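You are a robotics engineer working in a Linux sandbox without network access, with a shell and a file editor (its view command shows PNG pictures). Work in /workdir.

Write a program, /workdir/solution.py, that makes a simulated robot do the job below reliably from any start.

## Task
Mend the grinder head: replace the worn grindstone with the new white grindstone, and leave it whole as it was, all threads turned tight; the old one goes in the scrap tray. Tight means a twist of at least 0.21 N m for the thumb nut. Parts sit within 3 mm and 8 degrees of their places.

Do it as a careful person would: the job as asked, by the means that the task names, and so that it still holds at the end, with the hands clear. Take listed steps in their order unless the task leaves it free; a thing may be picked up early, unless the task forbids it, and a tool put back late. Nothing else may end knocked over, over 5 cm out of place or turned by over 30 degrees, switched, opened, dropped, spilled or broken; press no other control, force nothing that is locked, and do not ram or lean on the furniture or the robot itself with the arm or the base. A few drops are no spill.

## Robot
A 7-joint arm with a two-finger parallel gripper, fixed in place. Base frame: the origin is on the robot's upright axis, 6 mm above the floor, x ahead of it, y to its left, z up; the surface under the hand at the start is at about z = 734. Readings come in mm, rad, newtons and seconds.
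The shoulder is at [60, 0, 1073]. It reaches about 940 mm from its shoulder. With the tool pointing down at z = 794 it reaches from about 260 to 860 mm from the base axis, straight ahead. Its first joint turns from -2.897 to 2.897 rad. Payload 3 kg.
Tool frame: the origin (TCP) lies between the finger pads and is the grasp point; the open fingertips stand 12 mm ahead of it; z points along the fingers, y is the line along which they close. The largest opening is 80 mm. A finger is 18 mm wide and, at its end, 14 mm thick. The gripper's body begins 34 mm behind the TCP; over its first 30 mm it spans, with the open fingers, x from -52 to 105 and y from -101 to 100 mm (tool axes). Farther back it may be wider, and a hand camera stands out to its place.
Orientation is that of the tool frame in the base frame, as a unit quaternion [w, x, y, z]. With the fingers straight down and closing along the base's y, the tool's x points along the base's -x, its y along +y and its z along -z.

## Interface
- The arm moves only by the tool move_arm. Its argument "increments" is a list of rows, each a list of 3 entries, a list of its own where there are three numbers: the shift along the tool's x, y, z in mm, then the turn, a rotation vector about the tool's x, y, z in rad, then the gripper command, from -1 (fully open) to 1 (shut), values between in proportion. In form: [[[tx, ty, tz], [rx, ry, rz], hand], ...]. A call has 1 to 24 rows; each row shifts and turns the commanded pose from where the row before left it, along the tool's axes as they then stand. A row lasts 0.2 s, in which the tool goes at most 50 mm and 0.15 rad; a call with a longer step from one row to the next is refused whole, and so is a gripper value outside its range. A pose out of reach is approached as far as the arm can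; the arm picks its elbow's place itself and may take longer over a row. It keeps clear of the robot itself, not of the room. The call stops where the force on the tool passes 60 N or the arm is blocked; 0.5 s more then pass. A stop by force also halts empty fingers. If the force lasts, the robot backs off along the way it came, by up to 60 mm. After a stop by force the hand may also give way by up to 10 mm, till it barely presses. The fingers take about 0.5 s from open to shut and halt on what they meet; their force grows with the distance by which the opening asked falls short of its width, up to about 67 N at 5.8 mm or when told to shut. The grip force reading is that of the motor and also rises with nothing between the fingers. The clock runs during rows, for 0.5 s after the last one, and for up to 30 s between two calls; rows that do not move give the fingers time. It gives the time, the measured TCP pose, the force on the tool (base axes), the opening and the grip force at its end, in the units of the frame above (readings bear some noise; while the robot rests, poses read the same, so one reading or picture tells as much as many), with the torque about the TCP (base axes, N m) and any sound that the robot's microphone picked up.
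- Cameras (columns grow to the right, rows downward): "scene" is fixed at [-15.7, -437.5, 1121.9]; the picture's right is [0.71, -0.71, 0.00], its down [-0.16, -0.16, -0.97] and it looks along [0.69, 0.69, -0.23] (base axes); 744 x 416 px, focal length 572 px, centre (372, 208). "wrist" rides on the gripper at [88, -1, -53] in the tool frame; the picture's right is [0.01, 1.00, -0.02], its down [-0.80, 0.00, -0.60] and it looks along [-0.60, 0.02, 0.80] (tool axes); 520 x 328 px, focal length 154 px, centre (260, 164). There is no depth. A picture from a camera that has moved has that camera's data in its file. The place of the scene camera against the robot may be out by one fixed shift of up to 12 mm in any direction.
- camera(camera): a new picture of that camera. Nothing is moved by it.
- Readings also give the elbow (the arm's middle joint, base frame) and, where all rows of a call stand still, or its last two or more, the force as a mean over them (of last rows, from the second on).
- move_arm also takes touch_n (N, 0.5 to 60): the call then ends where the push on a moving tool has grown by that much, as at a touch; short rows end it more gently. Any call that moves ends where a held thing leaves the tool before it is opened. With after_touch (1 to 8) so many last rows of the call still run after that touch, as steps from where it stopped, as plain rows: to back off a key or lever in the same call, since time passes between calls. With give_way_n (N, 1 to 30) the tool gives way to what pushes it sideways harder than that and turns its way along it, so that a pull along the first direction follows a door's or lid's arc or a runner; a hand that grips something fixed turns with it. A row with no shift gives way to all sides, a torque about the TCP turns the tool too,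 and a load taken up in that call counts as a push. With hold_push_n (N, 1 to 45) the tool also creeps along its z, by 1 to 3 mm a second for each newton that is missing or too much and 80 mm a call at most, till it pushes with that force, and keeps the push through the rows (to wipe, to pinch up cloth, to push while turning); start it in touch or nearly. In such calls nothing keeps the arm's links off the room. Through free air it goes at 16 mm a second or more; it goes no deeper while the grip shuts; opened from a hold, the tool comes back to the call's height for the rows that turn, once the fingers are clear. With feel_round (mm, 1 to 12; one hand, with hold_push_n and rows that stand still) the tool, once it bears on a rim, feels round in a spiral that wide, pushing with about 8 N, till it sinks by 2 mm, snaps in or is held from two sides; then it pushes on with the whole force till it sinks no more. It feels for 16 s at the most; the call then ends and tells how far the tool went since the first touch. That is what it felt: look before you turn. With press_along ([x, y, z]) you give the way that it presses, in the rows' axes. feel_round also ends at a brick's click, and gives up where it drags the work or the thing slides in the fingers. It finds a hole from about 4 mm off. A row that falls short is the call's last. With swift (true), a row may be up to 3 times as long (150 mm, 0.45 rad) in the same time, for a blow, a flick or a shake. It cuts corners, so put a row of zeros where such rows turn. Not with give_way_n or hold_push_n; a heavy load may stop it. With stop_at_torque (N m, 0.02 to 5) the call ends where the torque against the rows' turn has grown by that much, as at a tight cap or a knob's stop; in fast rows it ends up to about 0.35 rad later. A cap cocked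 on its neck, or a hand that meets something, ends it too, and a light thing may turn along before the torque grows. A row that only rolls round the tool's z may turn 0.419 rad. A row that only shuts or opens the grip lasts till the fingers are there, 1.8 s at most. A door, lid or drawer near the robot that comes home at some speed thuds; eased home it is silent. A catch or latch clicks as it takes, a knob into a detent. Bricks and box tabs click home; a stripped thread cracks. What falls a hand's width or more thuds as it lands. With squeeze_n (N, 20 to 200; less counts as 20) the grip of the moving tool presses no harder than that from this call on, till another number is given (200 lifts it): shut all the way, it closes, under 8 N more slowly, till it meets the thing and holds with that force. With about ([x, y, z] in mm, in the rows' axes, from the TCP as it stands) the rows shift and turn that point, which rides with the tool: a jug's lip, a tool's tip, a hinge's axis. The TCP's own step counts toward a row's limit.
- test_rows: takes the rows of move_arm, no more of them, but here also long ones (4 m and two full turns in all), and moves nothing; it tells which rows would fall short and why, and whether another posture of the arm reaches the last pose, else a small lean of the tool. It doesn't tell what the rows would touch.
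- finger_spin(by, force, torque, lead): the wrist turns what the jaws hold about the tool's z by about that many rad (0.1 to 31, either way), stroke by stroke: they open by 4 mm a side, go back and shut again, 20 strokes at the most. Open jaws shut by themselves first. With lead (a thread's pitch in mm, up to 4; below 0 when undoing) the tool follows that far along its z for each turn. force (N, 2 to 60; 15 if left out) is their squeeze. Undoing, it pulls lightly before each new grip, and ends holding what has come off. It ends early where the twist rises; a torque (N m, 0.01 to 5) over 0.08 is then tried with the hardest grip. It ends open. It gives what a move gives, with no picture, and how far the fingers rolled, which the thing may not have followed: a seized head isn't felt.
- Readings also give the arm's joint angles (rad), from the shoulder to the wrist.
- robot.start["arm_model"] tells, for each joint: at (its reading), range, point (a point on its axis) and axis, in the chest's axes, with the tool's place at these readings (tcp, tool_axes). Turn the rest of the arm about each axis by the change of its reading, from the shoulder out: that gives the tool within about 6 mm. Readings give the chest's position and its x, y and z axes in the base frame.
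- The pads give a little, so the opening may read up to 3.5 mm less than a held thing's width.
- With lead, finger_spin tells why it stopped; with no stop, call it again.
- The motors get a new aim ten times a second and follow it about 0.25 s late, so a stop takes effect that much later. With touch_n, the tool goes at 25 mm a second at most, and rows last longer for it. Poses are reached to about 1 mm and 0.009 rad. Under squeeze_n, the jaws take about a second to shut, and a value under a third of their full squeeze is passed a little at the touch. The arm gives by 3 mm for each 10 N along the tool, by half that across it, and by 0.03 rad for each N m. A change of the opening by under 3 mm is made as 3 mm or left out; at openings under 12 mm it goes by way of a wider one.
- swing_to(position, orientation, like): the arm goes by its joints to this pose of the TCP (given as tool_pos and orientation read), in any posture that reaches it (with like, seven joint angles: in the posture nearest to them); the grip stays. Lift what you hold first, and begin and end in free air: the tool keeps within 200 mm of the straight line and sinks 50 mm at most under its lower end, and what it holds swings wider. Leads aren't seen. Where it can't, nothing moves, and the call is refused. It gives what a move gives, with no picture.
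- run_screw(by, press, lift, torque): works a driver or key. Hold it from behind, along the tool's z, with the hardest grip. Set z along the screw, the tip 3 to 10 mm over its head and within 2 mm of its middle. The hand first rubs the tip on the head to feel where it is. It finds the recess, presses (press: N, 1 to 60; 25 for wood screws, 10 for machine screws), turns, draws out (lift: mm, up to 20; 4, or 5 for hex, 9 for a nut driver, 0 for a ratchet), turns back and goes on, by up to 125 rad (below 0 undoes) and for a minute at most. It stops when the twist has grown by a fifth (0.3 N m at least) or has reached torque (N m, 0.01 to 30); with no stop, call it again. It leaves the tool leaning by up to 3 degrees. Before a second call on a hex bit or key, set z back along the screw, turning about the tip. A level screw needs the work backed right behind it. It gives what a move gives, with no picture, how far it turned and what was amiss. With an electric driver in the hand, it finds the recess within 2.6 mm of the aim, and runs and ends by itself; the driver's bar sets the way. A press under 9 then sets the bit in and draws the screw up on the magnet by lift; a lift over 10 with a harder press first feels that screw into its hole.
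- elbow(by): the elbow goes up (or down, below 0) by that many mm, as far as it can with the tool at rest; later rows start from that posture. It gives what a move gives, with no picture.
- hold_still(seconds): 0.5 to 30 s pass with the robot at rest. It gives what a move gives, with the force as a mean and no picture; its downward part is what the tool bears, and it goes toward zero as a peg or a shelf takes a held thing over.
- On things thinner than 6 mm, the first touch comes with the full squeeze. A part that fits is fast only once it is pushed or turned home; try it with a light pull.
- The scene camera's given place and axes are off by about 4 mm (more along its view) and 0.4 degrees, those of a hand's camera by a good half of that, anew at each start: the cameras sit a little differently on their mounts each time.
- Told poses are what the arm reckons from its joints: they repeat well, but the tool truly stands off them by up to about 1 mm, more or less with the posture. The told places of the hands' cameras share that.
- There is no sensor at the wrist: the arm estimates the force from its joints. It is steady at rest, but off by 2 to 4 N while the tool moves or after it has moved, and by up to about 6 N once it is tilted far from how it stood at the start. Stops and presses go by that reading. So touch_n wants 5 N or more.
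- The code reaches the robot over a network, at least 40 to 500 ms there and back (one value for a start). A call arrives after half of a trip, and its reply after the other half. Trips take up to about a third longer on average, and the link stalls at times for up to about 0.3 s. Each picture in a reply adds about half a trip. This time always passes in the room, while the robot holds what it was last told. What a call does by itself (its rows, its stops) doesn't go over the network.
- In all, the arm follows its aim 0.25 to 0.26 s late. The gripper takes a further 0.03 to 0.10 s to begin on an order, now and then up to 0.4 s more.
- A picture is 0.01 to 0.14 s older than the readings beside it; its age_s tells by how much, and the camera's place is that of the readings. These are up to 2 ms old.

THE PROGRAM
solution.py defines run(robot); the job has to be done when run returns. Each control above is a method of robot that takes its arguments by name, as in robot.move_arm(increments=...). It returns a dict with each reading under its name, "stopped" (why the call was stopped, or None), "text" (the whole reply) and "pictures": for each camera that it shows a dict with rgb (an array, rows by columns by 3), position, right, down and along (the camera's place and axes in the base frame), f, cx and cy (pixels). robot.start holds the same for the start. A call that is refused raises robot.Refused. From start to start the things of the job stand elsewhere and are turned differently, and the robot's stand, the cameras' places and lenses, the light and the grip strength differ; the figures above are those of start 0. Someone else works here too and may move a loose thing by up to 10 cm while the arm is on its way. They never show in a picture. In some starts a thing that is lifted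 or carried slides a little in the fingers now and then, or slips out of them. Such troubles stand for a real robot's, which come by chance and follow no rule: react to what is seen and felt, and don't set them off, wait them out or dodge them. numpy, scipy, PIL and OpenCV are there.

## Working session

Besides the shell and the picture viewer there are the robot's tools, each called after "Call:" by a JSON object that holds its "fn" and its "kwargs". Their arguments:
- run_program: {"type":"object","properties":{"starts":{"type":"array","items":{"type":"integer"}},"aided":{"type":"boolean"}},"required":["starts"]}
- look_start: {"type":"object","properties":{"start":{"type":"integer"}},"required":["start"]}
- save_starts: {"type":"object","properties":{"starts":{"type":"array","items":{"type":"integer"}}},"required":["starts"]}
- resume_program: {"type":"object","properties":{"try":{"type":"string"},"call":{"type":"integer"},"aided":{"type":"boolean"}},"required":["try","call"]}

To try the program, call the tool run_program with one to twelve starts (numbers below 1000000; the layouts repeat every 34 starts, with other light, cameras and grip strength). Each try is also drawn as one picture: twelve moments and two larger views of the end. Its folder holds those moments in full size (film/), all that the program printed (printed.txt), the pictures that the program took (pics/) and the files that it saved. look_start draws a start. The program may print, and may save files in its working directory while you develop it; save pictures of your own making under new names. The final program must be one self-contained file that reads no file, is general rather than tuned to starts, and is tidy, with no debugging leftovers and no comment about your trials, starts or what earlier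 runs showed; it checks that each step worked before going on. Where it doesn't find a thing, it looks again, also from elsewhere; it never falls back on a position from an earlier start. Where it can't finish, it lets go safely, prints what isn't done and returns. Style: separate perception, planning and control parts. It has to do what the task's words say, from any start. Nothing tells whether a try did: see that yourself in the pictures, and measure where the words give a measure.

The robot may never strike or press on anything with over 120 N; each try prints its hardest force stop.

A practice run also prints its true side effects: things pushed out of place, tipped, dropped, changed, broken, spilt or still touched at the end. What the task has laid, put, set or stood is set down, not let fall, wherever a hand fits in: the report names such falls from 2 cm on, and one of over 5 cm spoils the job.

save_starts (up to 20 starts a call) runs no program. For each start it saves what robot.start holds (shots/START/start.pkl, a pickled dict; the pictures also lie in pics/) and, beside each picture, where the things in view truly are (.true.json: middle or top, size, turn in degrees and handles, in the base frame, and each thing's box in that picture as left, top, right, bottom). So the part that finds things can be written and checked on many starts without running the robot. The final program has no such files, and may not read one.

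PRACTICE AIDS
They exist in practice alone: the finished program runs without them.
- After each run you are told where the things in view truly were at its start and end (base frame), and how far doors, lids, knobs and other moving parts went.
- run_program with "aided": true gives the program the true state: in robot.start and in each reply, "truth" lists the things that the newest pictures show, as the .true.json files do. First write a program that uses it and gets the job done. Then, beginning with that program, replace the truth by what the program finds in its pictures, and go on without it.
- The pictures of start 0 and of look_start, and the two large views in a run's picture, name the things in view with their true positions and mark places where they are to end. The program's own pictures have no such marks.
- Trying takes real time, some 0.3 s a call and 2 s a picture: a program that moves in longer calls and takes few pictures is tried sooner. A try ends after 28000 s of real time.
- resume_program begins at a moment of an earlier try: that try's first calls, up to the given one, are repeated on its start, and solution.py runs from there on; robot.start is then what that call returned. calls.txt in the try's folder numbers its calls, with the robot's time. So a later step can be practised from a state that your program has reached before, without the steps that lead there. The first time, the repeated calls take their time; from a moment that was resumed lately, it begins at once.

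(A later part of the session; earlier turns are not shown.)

```bash
cd /workdir && sed -n 301,600p src/f_job.py; cat dev/debug.py dev/x_play.py dev/t21.py dev/sub.py
```

```text
            arm.move(shifted(arm.aim, (entry + 8 - (arm.aim @ part.held)[2, 3]) * UP), step=5)
        raise Setback(f"the {part.name} does not go on")

    def back_off(self, gap):
        arm = self.arm
        arm.grip(gap)
        with suppress(Setback):
            arm.move(arm.aim @ pose((0, 0, -35)), step=15)
        clear = at_height(arm.aim[:3, 3], max(arm.height, self.bench.z + CRUISE))
        arm.move(self.reach.drawn_in(hand_pose(clear, yaw_of(arm.aim))))

    def righting_plan(self, part):
        """The best grip of a fallen part, and the ways to go with it, that the arm can follow."""
        arm, bench, tried = self.arm, self.bench, []
        for grip in plan_regrips(part, bench, self.reach):
            if any(np.linalg.norm(turn_between(grip.tool, other)) < 0.15 for other in tried):
                continue
            tried.append(grip.tool)
            approach = arm.way_to(grip.tool @ pose((0, 0, -40)), CRUISE + 50 * lean_of(grip.tool))
            if not arm.can_follow([*approach, grip.tool]):
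                continue
            hang = grip.tool[2, 3] - min(part.lowest(part.place)[2], hand_bottom(grip.tool, 0))
            for tipping, laying in plan_tippings(part, grip, bench, self.reach):
                carrying = arm.way_to(tipping[0], 145 + hang, grip.tool) + tipping[1:]
                if arm.can_follow([*approach, grip.tool, *carrying, *laying[1::2]]):
                    return grip, approach, carrying, laying
        raise Setback(f"the {part.name} cannot be gripped as it lies")

    def tip_up(self, part):
        """Takes a fallen part to bare table and leaves it there as upright as one grip can."""
        arm = self.arm
        grip, approach, carrying, laying = self.righting_plan(part)
        arm.move(*approach, gap=grip.open_gap)
        arm.feel(grip.tool, 12, step=4)
        arm.run(clasp(grip.width))
        if arm.gap > grip.width / 2:
            out = way_out(part, self.bench)
            arm.feel(shifted(arm.aim, out + 4 * UP), 25, step=4)
            part.held = part.looks = grip.held
            arm.move(shifted(carrying[0], out), *carrying[1:], step=25)
            arm.feel(shifted(arm.aim, -18 * UP), 7)
            if laying:
                arm.move(*laying, step=10)
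                part.place = laid_flat(part, carrying[-1] @ grip.held)
            else:
                part.place = arm.pose @ grip.held
            part.held = None
        self.back_off(grip.open_gap)

    def stand_up(self, part):
        """Sees to it that a part stands on the table, unless it is on its seat or scrapped."""
        for _ in range(ATTEMPTS):
            self.scout.track_down(part)
            if part.settle_on_seat() or part is self.bench.worn and self.bench.in_tray(part):
                return
            if self.bench.stands(part):
                part.place = upright(part.spot, yaw_of(part.place))
                return
            self.tip_up(part)
        raise Setback(f"the {part.name} could not be stood up")


class Threader:
    """Undoes and tightens the thumb nuts, half a turn at a time."""

    def __init__(self, handler):
        self.handler, self.bench = handler, handler.bench
        self.arm, self.reach = handler.arm, handler.reach

    def stroke_ends(self, nut):
        """The hand's headings between which it swings a nut: after and before tightening."""
        low = self.reach.unwound_yaw(hand_pose(nut.seat[:3, 3], self.bench.square_yaw)) - 1.1
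        return low, low + STROKE

    def is_threaded(self):
        """Pulls lightly at the gripped nut, and tells whether it held."""
        arm = self.arm
        height = arm.height
        pull = height + 5 - arm.aim[2, 3]
        arm.run(plunge(-pull))
        held = arm.height - height < 2.5
        if held:
            arm.run(plunge(pull))
        return held

    def regrip(self, nut, yaw, height):
        """Opens the jaws, swings them round the nut to a heading and shuts them again."""
        arm, gap = self.arm, nut.open_gap
        tool = hand_pose(at_height(nut.seat[:3, 3], height), yaw_of(arm.aim))
        arm.run(jaws(gap) + arm.steps_between(arm.aim, tool, 10, gap)
                + roll(self.reach.unwound_yaw(tool) - yaw, gap) + clasp(nut.width))
        self.handler.check_hold(nut)

    def unscrew(self, nut):
        arm, yaw = self.arm, self.stroke_ends(nut)[0]
        self.handler.reach_round(nut, hand_pose(nut.grip_point(nut.place), yaw))
        self.handler.shut_on(nut)
        loose = lifted_to(nut.seat, self.bench.z + FIRST_THREAD * nut.scale)
        for _ in range(30):
            arm.run(roll(-STROKE))
            nut.place = lifted_to(nut.seat, min(nut.spot[2] + PITCH / 2, loose[2, 3]))
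            nut.held = nut.looks = inverse(arm.pose) @ loose
            if loose[2, 3] - nut.spot[2] < 3.5 and not self.is_threaded():
                return self.handler.draw_off(nut)
            self.regrip(nut, yaw, nut.grip_point(nut.place)[2])
        raise Setback(f"the {nut.name} does not come undone")

    def screw_on(self, nut):
        arm, yaw = self.arm, self.stroke_ends(nut)[1]
        loose = upright(at_height(nut.seat[:3, 3], self.bench.z + FIRST_THREAD * nut.scale),
                        yaw + yaw_of(arm.aim @ nut.held) - yaw_of(arm.aim))
        self.handler.slide_on(nut, loose, 4)
        arm.run(plunge(2))
        nut.mounted, nut.place = True, loose
        idle_twists = [arm.twist]
        for stroke in range(24):
            to_go = nut.spot[2] - nut.seat[2, 3]
            pace = TURN_PER_ROW if to_go < 1.5 else ROLL_PER_ROW
            steps = roll(STROKE, per_row=pace) if stroke else orbit(nut.held, STROKE)
            if arm.run(steps, stop_at_torque=0.35):
                idle_twists.append(arm.twist)
            elif self.tighten(nut, np.median(idle_twists)):
                if to_go > 4:
                    raise Setback(f"the {nut.name} jams short of its seat")
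                self.handler.let_go(nut)
                nut.place = nut.seat
                return
            if stroke == 0 and not self.is_threaded():
                nut.mounted = False
                raise Setback(f"the {nut.name} did not take the thread")
            nut.place = lifted_to(nut.seat, max(nut.spot[2] - PITCH / 2, nut.seat[2, 3]))
            self.regrip(nut, yaw, nut.grip_point(nut.place)[2] - 1)
        raise Setback(f"the {nut.name} does not get tight")

    def tighten(self, nut, idle_twist):
        """Turns on in small steps while the stroke lasts; tells whether the nut is tight."""
        arm, twists = self.arm, []
        while self.reach.unwound_yaw(arm.aim) > self.stroke_ends(nut)[0] and len(twists) < 50:
            arm.run(roll(0.07))
            twists.append(arm.twist - idle_twist)
            if len(twists) >= 3 and min(twists[-3:]) > 0.4 and np.mean(twists[-3:]) > TIGHT_TWIST:
                return True
            if len(twists) >= 12 and np.mean(twists[-12:]) > 0.33:
                return True
        return False


class Mender:
    """The steps of the job, each tried again after a setback."""

    def __init__(self, scout):
        self.scout, self.bench = scout, scout.bench
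        self.arm, self.reach = scout.arm, scout.reach
        self.handler = Handler(scout)
        self.threader = Threader(self.handler)

    def take_off(self, part):
        if not part.mounted:
            return
        if part.kind is NUT:
            self.threader.unscrew(part)
        else:
            self.handler.pick_from_head(part)
        self.handler.park(part)

    def scrap(self, stone):
        bench, handler, tray = self.bench, self.handler, self.bench.tray
        if bench.in_tray(stone):
            return
        lean = lean_of(plan_scrapping(stone, bench, self.reach))
        if stone.mounted:
            handler.pick_from_head(stone, lean)
        else:
            handler.pick_from_table(stone, lambda: plan_grip(
                stone, bench, self.reach, self.reach.bearing(stone.spot), [lean]))
        for _ in range(ATTEMPTS):
            before, place = tray.spot, plan_scrapping(stone, bench, self.reach) @ stone.held
            handler.carry(stone, lifted_to(place, bench.z + 120))
            view = self.arm.look()
            view.screens = [(stone.kind.shape, self.arm.pose @ stone.held, stone.scale)]
            if not self.scout.spot_in(view, tray, 130):
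                self.scout.search(tray)
            if apart(before, tray.spot) < 15:
                break
        handler.set_down(stone, plan_scrapping(stone, bench, self.reach) @ stone.held)
        self.scout.spot_in(self.scout.look_at(tray.spot, CRUISE, back=30), tray, 130)
        if not bench.in_tray(stone):
            raise Setback(f"the {stone.name} is not in the {tray.name}")

    def put_on(self, part):
        bench, handler = self.bench, self.handler

        def square_grip():
            yaw = yaw_of(part.turned_like(part.place, yaw_of(part.seat))) + np.pi / 2
            return plan_grip(part, bench, self.reach, yaw)

        if part.mounted:
            handler.pick_from_head(part)
        else:
            handler.pick_from_table(part, square_grip)
        seat = plan_release(part, part.seat, part.kind.symmetry, bench, self.reach, bench.square_yaw)
        handler.slide_on(part, seat, 2)
        part.mounted = True
        handler.let_go(part)

    def fasten(self, nut):
        if nut.mounted:
            self.threader.unscrew(nut)
        else:
            self.handler.pick_from_table(nut, lambda: plan_grip(
                nut, self.bench, self.reach, self.threader.stroke_ends(nut)[1]))
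        self.threader.screw_on(nut)

    def free_hand(self, part):
        """Puts a carried part down, if need be right where it is, and lifts the hand clear."""
        arm, handler = self.arm, self.handler
        for _ in range(3):
            if part.carried and handler.holds(part) and tilt_of(arm.pose @ part.held) < 0.4:
                with suppress(Setback):
                    handler.park(part)
        if part.carried:
            part.place = arm.pose @ part.held
            if arm.gap > 3:
                arm.feel(lifted_to(arm.aim, self.bench.z), 8, step=5)
        part.held = None
        handler.back_off(max(part.open_gap, arm.gap))

    def persist(self, step, part):
        for attempt in range(ATTEMPTS):
            try:
                if attempt:
                    self.free_hand(part)
                    if not part.mounted:
                        self.handler.stand_up(part)
                return step(part)
            except Setback as setback:
                trouble = setback
        with suppress(Setback):
            self.free_hand(part)
        raise trouble

    def steps(self):
        bench = self.bench
        return ([(self.take_off, part) for part in bench.nuts + bench.stack]
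                + [(self.scrap, bench.worn)]
                + [(self.put_on, part) for part in [bench.white] + bench.stack[::-1]]
                + [(self.fasten, nut) for nut in bench.nuts])

    def mend(self):
        steps = self.steps()
        try:
            while steps:
                self.persist(*steps[0])
                del steps[0]
            print("The grinder head is mended.")
        except Setback as setback:
            left = ", ".join(f"{step.__name__.replace('_', ' ')} the {part.name}" for step, part in steps)
            print(f"Stopped: {setback}. Not done: {left}.")
        with suppress(Setback):
            self.scout.look_at(self.bench.head.spot, 300, back=120)


def run(robot):
    scout = Scout(Arm(robot))
    for _ in range(3):
        try:
            scout.survey()
        except Setback as setback:
            trouble = setback
        else:
            return Mender(scout).mend()
    print(f"Stopped: {trouble}. Nothing is done.")


# ---------------- development only ----------------
import pickle, traceback, inspect, time
np.set_printoptions(suppress=True, precision=2, linewidth=200)
import builtins
_log=open('log.txt','w')
def print(*a):
    builtins.print(*a,file=_log,flush=True)
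    if not str(a[0]).startswith((' ','==','DROP','RECOV')): builtins.print(*a)
class Spy:
    def __init__(s, robot):
        s.r=robot; s.start=robot.start; s.Refused=robot.Refused; s.last=robot.start; s.n=0; s.calls=0; s.truth=None; s.stack=[]
    def move_arm(s, **kw):
        rep=s.last=s.r.move_arm(**kw); s.calls+=1
        w,x,y,z=rep['orientation']; T=pose(rep['tool_pos'],Rotation.from_quat([x,y,z,w]).as_matrix())
        extra=[l for l in rep['text'].split('\n') if not l.startswith(('stops so far','chest','elbow','clock','orient','tool_pos','force','moment','finger_gap','grasp_force','joint','mean force'))]
        print(f"  #{s.calls} t{rep['clock']} {s.stack[-1] if s.stack else ''} n{len(kw['increments'])} p{rep['tool_pos']} y{np.degrees(yaw_of(T)):.1f} l{np.degrees(lean_of(T)):.0f} F{rep['force']} Mz{rep['moment'][2]} g{rep['finger_gap']}/{rep['grasp_force']}", ' | '.join(extra)[:170])
        return rep
    def camera(s, **kw):
        rep=s.r.camera(**kw); s.calls+=1; s.pic=rep['pictures'][kw['camera']]; s.truth=rep.get('truth'); return rep
    def test_rows(s, **kw):
        rep=s.r.test_rows(**kw); s.calls+=1; print('   test',len(kw['increments']),rep['text'][:150].replace('\n',' ')); return rep
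    def __getattr__(s, n):
        def f(**kw):
            s.calls+=1; return getattr(s.r,n)(**kw)
        return f
SPY=None
def _trace(cls,name):
    f=getattr(cls,name)
    def g(self,*a,**k):
        what=name+'('+','.join(x.name for x in a if isinstance(x,Thing))+')'
        if len(SPY.stack)<2: print('==',what,'call',SPY.calls)
        SPY.stack.append(name); SPY.what=what
        try: return f(self,*a,**k)
        except Setback as e:
            if not hasattr(e,'told'): print('!! SETBACK',what,e); e.told=1
            raise
        finally: SPY.stack.pop()
    g.__name__=name
    setattr(cls,name,g)
def _fmt(T): return f"{T[:3,3].round(2)} yaw {np.degrees(yaw_of(T)):.1f} tilt {np.degrees(tilt_of(T)):.1f}"
def _truth(spot):
    if SPY.truth:
        for t in SPY.truth:
            if 'centre' in t and apart(t['centre'],spot)<25 and abs(t['foot_top_z'][0]-spot[2])<8: print('     T',t['name'],t['centre'],t['yaw'],t['tilt'],t['foot_top_z'])
def _true(part,truth=None):
    key={'cover':'throat','upper plate':'upper','auger':'feed','worn grindstone':'worn','white grindstone':'white'}.get(part.name,'thumb')
    return [(t['centre'],t['tilt']) for t in truth or SPY.truth or [] if t['name'].startswith(key) and 'centre' in t]
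def _things():
    b=SCOUT.bench
    return [dict(name=t.name,scale=t.scale,place=t.place,seat=t.seat,mounted=t.mounted,held=t.held,looks=t.looks) for t in (*b.things,b.head)] if b else []
_look=Arm.look
def look(self,camera='wrist'):
    v=_look(self,camera); SPY.n+=1
    pickle.dump(dict(pic=SPY.pic,tool=self.pose,gap=self.gap,mount=self.mount if camera=='wrist' else None,truth=SPY.truth,things=_things(),stack=list(SPY.stack)),open(f'v{SPY.n:03d}.pkl','wb'))
    print(f'  #{SPY.calls} picture v{SPY.n:03d}',SPY.stack[-1:])
    return v
Arm.look=look
_spot=Scout.spot_in
def spot_in(self,view,thing,*a,**k):
    b=thing.place; r=_spot(self,view,thing,*a,**k); print('   spot',thing.name,r,_fmt(thing.place),'moved',round(apart(b[:3,3],thing.spot),1)); _truth(thing.spot); return r
Scout.spot_in=spot_in
_ex=Scout.examine
def examine(self,part,spot,*a):
    n=SPY.n; t0=time.process_time(); r=_ex(self,part,spot,*a)
    print('   EXAMINE',part.name,'|',n+1,SPY.n,'|',*spot.round(1),'| q',round(r.quality,2),part.middle(r.place).round(1),round(np.degrees(tilt_of(r.place))),'true',_true(part),'cpu',round(time.process_time()-t0)); return r
Scout.examine=examine
_rp=Handler.righting_plan
def righting_plan(self,part):
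    t0=time.process_time(); r=_rp(self,part); g=r[0]
    print('   RIGHTING',part.name,'lean',round(np.degrees(lean_of(g.tool))),'x.z',g.tool[2,0].round(2),'y.z',g.tool[2,1].round(2),'width',round(g.width),'landing',round(np.degrees(tilt_of(g.landing))),'room',round(clearance(hand_points(g.tool,g.open_gap),self.bench.pillars(part)),1),'cpu',round(time.process_time()-t0)); return r
Handler.righting_plan=righting_plan
_sightings=sightings
def sightings(*a,**k):
    r=_sightings(*a,**k); print('   sightings',[(round(x.quality,2),*x.place[:2,3].round().astype(int).tolist()) for x in r[:3]]); return r
_sp=standing_place
def standing_place(*a,**k):
    r=_sp(*a,**k); print('   standing q',round(r.quality,2),_fmt(r.place),'moved',(r.place-a[3])[:3,3]); _truth(r.place[:3,3]); return r
_uh=Handler.update_hold
def update_hold(self,part):
    r=_uh(self,part); h=self.arm.pose@part.held
    print('   held' if not r else '   SLID',part.name,_fmt(h)); _truth(h[:3,3]); return r
Handler.update_hold=update_hold
_cp=carried_place
def carried_place(view,kind,scale,guess):
    seen=_cp(view,kind,scale,guess); h=inverse(view.tool)@seen.place; ref=inverse(view.tool)@guess
    print('   hold',SPY.stack[-1][:6],'q',round(seen.quality,2),'d',(h-ref)[:3,3],'rot deg',np.degrees(Rotation.from_matrix(h[:3,:3]@ref[:3,:3].T).as_rotvec()))
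    return seen
_mh=Scout.adopt
def adopt(self,fit):
    _mh(self,fit); print('   HEAD',_fmt(fit.place),round(fit.scale,4),'q',round(fit.quality,2),'mount',self.arm.mount[:3,3],1e3*Rotation.from_matrix(self.arm.mount[:3,:3]).as_rotvec(),[(t['centre'],t['foot_top_z']) for t in SPY.truth or [] if t['name'][:5] in('throa','white')])
Scout.adopt=adopt
_lg=Handler.let_go
def let_go(self,part,*a,**k):
    h=self.arm.pose@part.held; print('   LETGO',part.name,_fmt(h),'vs seat',(h-part.seat)[:3,3],'over table',round(h[2,3]-self.bench.z,2)); return _lg(self,part,*a,**k)
Handler.let_go=let_go
for _c in (Scout,Handler,Threader,Mender):
  for _n,_f in list(vars(_c).items()):
    if callable(_f) and not inspect.isgeneratorfunction(_f) and _n not in('__init__','mend','above','holds','spot_in','look_at','persist','steps','stroke_ends','check_hold','adopt'): _trace(_c,_n)
_init=Scout.__init__
def __init__(self,arm):
    global SCOUT
    SCOUT=self; _init(self,arm)
Scout.__init__=__init__
_run=run
def run(robot):
    global SPY
    SPY=Spy(robot)
    pickle.dump({k:v for k,v in robot.start.items() if k!='pictures'},open('start.pkl','wb'))
    try: _run(SPY)
    except Exception: print(traceback.format_exc()[-900:])

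# practice harness: strips the head, then lets parts fall askew to exercise the recovery
_rng=np.random.default_rng()
def _drop(self,part,on_head,flip=False):
    arm,b,h=self.arm,self.bench,self.handler
    lean=0.5 if part.kind is not NUT else 0.35
    if part.mounted: h.pick_from_head(part)
    else: h.pick_from_table(part,lambda:plan_grip(part,b,self.reach,b.square_yaw,[lean]))
    p=(_rng.uniform(-35,35),-_rng.uniform(15,45),128) if on_head else (_rng.uniform(-130,130),-_rng.uniform(60,170),70 if part.small else 120)
    yaw=b.square_yaw+_rng.uniform(-.5,.5)
    def tool(l,z=0):
        T=hand_pose((0,0,0),yaw,l); P=T@part.held; q=transform(b.head.place,p)
        return shifted(T,q+z*UP-at_height(part.middle(P),part.lowest(P)[2]))
    T=tool(_rng.uniform(-0.6,-0.1) if not on_head else _rng.uniform(0,.5))
    while clearance(hand_points(T,80),b.pillars(part))<10: T=shifted(T,5*UP)
    arm.travel(T,cruise=220); part.place=arm.pose@part.held; part.held=None; part.mounted=False
    arm.grip(80); print('DROP',part.name,np.round(p),round(np.degrees(tilt_of(part.place)))); h.back_off(80)
def mend(self):
    b=self.bench
    for step,part in self.steps()[:5]: self.persist(step,part)
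    A,N,M=b.stack[2],*b.nuts; lost=[]
    for part,on_head in SCENES(b):
        if part in lost: continue
        try:
            self.persist(lambda p:_drop(self,p,on_head),part); self.handler.stand_up(part); print('RECOVERED',part.name,_true(part))
        except Setback as e:
            print('FAILED',part.name,e); lost.append(part)
            with suppress(Setback): self.free_hand(part)
    self.scout.look_at(self.bench.head.spot, 300, back=120)
Mender.mend=mend
def SCENES(b):
    A,N,M=b.stack[2],*b.nuts
    return [(A,0),(N,0),(A,0),(M,0),(A,1),(N,0),(A,1)]
# replays examines offline with the current sources
exec(open('/workdir/dev/cases.py').read())
exec(open('/workdir/src/d_plan.py').read())
def bench_of(run,n):
    d=pickle.load(open(f'{run}/v{n:03d}.pkl','rb')); o=pickle.load(open(f'{run}/v001.pkl','rb'))
    H=d['things'][-1]; b=Bench(Thing('head',HEAD,H['scale'],H['place']),View(o['pic'],o['tool'],o['gap']).on(d['mount']))
    for t,s in zip(b.things,d['things']): t.place,t.mounted,t.scale=s['place'],s['mounted'],s['scale']
    return b,Reach(pickle.load(open(f'{run}/start.pkl','rb')))
def replay(c):
    b,reach=bench_of(c['run'],c['ks'][0]); part=[t for t in b.things if t.name==c['name']][0]
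    spot=c['spot'] if c['spot'][2]>b.z+5 else at_height(c['spot'],b.z)
    vs=[load(f"{c['run']}/v{k:03d}.pkl") for k in c['ks']]
    for v in vs: v.screens=b.shapes(part) if spot[2]<=b.z else []
    t0=time.time(); f=fallen_place(vs,part.kind,part.scale,b.table.tint_of(part.kind),resting_spots(part,spot,b))
    print(c['run'][5:],c['name'],c['ks'][0],'old',c['q'],'new',round(f.quality,2),part.middle(f.place).round(),round(np.degrees(tilt_of(f.place))),c['true'],round(time.time()-t0),flush=True)
    return vs,part,f,b,reach
if __name__=='__main__':
    ims=[]; want=eval(sys.argv[2])
    for c in examines(sys.argv[1]):
        if want(c) if callable(want) else (int(c['run'].split('start')[1]),c['ks'][0]) in want:
            vs,part,f,_,_=replay(c); ims+=[draw(v,[(part.kind.fallen,f.place,f.scale)],260,6) for v in vs[:2]]
    sheet(ims,cols=6)
def sub(p,pairs):
    s=open(p).read()
    for a,b in pairs:
        assert s.count(a)==1,(p,a,s.count(a))
        s=s.replace(a,b)
    open(p,'w').write(s)
def between(p,a,b,new):
    s=open(p).read(); i=s.index(a); j=s.index(b,i+1) if b else len(s)
    open(p,'w').write(s[:i]+new+s[j:])
```

```bash
cd /workdir && cat dev/cases.py; ls runs | tail -30; python3 dev/t21.py 'runs/025*' '[(24,121),(24,125),(33,136)]'
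```

```text
exec(open('/workdir/dev/tl.py').read())
import re
np.set_printoptions(suppress=True,precision=2,linewidth=200)
KINDS={'cover':'COVER','upper plate':'PLATE','auger':'AUGER','worn grindstone':'WORN_STONE','white grindstone':'WHITE_STONE','left thumb nut':'NUT','right thumb nut':'NUT','scrap tray':'TRAY'}
def examines(pattern):
    out=[]
    for run in sorted(glob.glob(pattern)):
        for l in open(run+'/log.txt'):
            m=re.match(r'\s+EXAMINE (.*?) \| (\d+) (\d+) \| (\S+) (\S+) (\S+) \| q (\S+) .* true (.*) cpu',l)
            if m:
                spot=np.array([float(m.group(k)) for k in (4,5,6)]); tr=sorted(eval(m.group(8)),key=lambda t:apart(t[0],spot))
                out.append(dict(run=run,name=m.group(1),ks=range(int(m.group(2)),int(m.group(3))+1),spot=spot,q=float(m.group(7)),true=tr[0] if tr else None,d=apart(tr[0][0],spot) if tr else 999))
    return out
def views_of(c,screens=True):
    vs=[load(f"{c['run']}/v{k:03d}.pkl") for k in c['ks']]; th=vs[0].d['things']; H=th[-1]
    c['scale']=H['scale']; c['H']=H['place']; c['kind']=globals()[KINDS[c['name']]]; c['seat']=[t for t in th if t['name']==c['name']][0]['seat']
    c['shapes']=[(BODY,H['place'],H['scale'])]+[(globals()[KINDS[t['name']]].shape,t['place'],t['scale']) for t in th[:-1] if t['name']!=c['name']]
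    if screens and c['spot'][2]<H['place'][2,3]+30:
        for v in vs: v.screens=c['shapes']
    return vs
def crop(v,p,r,size=300):
    u=v.project(np.array(p,float)); w=r/v.pixel_size(np.array(p,float))
    return Image.fromarray(v.rgb).transform((size,size),Image.EXTENT,(u[0]+.5-w,u[1]+.5-w,u[0]+.5+w,u[1]+.5+w),Image.BICUBIC)
018_start6
018_start7
019_start11
019_start17
019_start4
020_start0
021_start19
021_start20
021_start21
021_start22
022_start21
022_start23
022_start24
022_start25
023_start26
023_start27
023_start28
023_start29
023_start30
023_start31
023_start32
023_start33
024_start24
024_start25
024_start26
024_start33
025_start24
025_start25
025_start26
025_start33
025_start24 left thumb nut 121 old 0.58 new 0.58 [385. 499. 743.] 1 None 10
025_start24 left thumb nut 125 old 0.57 new 0.57 [171. 513. 744.] 1 None 9
025_start33 right thumb nut 136 old 0.51 new 0.51 [236. 514. 755.] 3 ([235.0, 514.0, 761.0], 180) 9
```

```bash
cd /workdir && cat dev/tl.py; ls -t /tmp/*.png dev/*.png 2>/dev/null | head -3
```

```text
import pickle,glob,sys,json,time
for _f in ('a_geometry','b_parts','c_view'): exec(open(f'/workdir/src/{_f}.py').read())
from PIL import Image, ImageDraw
def load(f,mount=None):
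    d=pickle.load(open(f,'rb')); v=View(d["pic"],d["tool"],d["gap"]); m=d.get("mount") if mount is None else mount; v=v if m is None else v.on(m); v.rgb=d['pic']['rgb']; v.truth=d.get('truth'); v.name=f; v.d=d; return v
def draw(v,items,size=500,pad=12):
    px=np.vstack([v.project(transform(p,v.outline(s,p,k)[0]*k)) for s,p,k in items])
    if not len(px): return Image.fromarray(v.rgb).resize((size,size))
    lo=np.floor(px.min(0)-pad).astype(int); hi=px.max(0)+pad; w=int(max(hi-lo)); z=size/w
    im=Image.fromarray(v.rgb).crop((lo[0],lo[1],lo[0]+w,lo[1]+w)).resize((size,size),Image.BICUBIC); d=ImageDraw.Draw(im)
    for q in (px+0.5-lo)*z: d.ellipse([q[0]-1,q[1]-1,q[0]+.5,q[1]+.5],fill=(0,255,255))
    d.text((3,3),getattr(v,'name','')[-30:],fill=(255,255,0))
    return im
def sheet(ims,out='pics/t.png',cols=3):
    w,h=ims[0].size; W=Image.new('RGB',(w*cols,h*((len(ims)+cols-1)//cols)))
    for k,i in enumerate(ims): W.paste(i,((k%cols)*w,(k//cols)*h))
    W.save(out)
def shot(s):
    d=pickle.load(open(f'/workdir/shots/{s}/start.pkl','rb')); T={}
    for c in('scene','wrist'):
        j=json.load(open(f'/workdir/shots/{s}/pics/000_{c}.true.json'))
        for t in (j if isinstance(j,list) else j.get('things')): T[t['name']]=t
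    return d,T
/tmp/a.png
```

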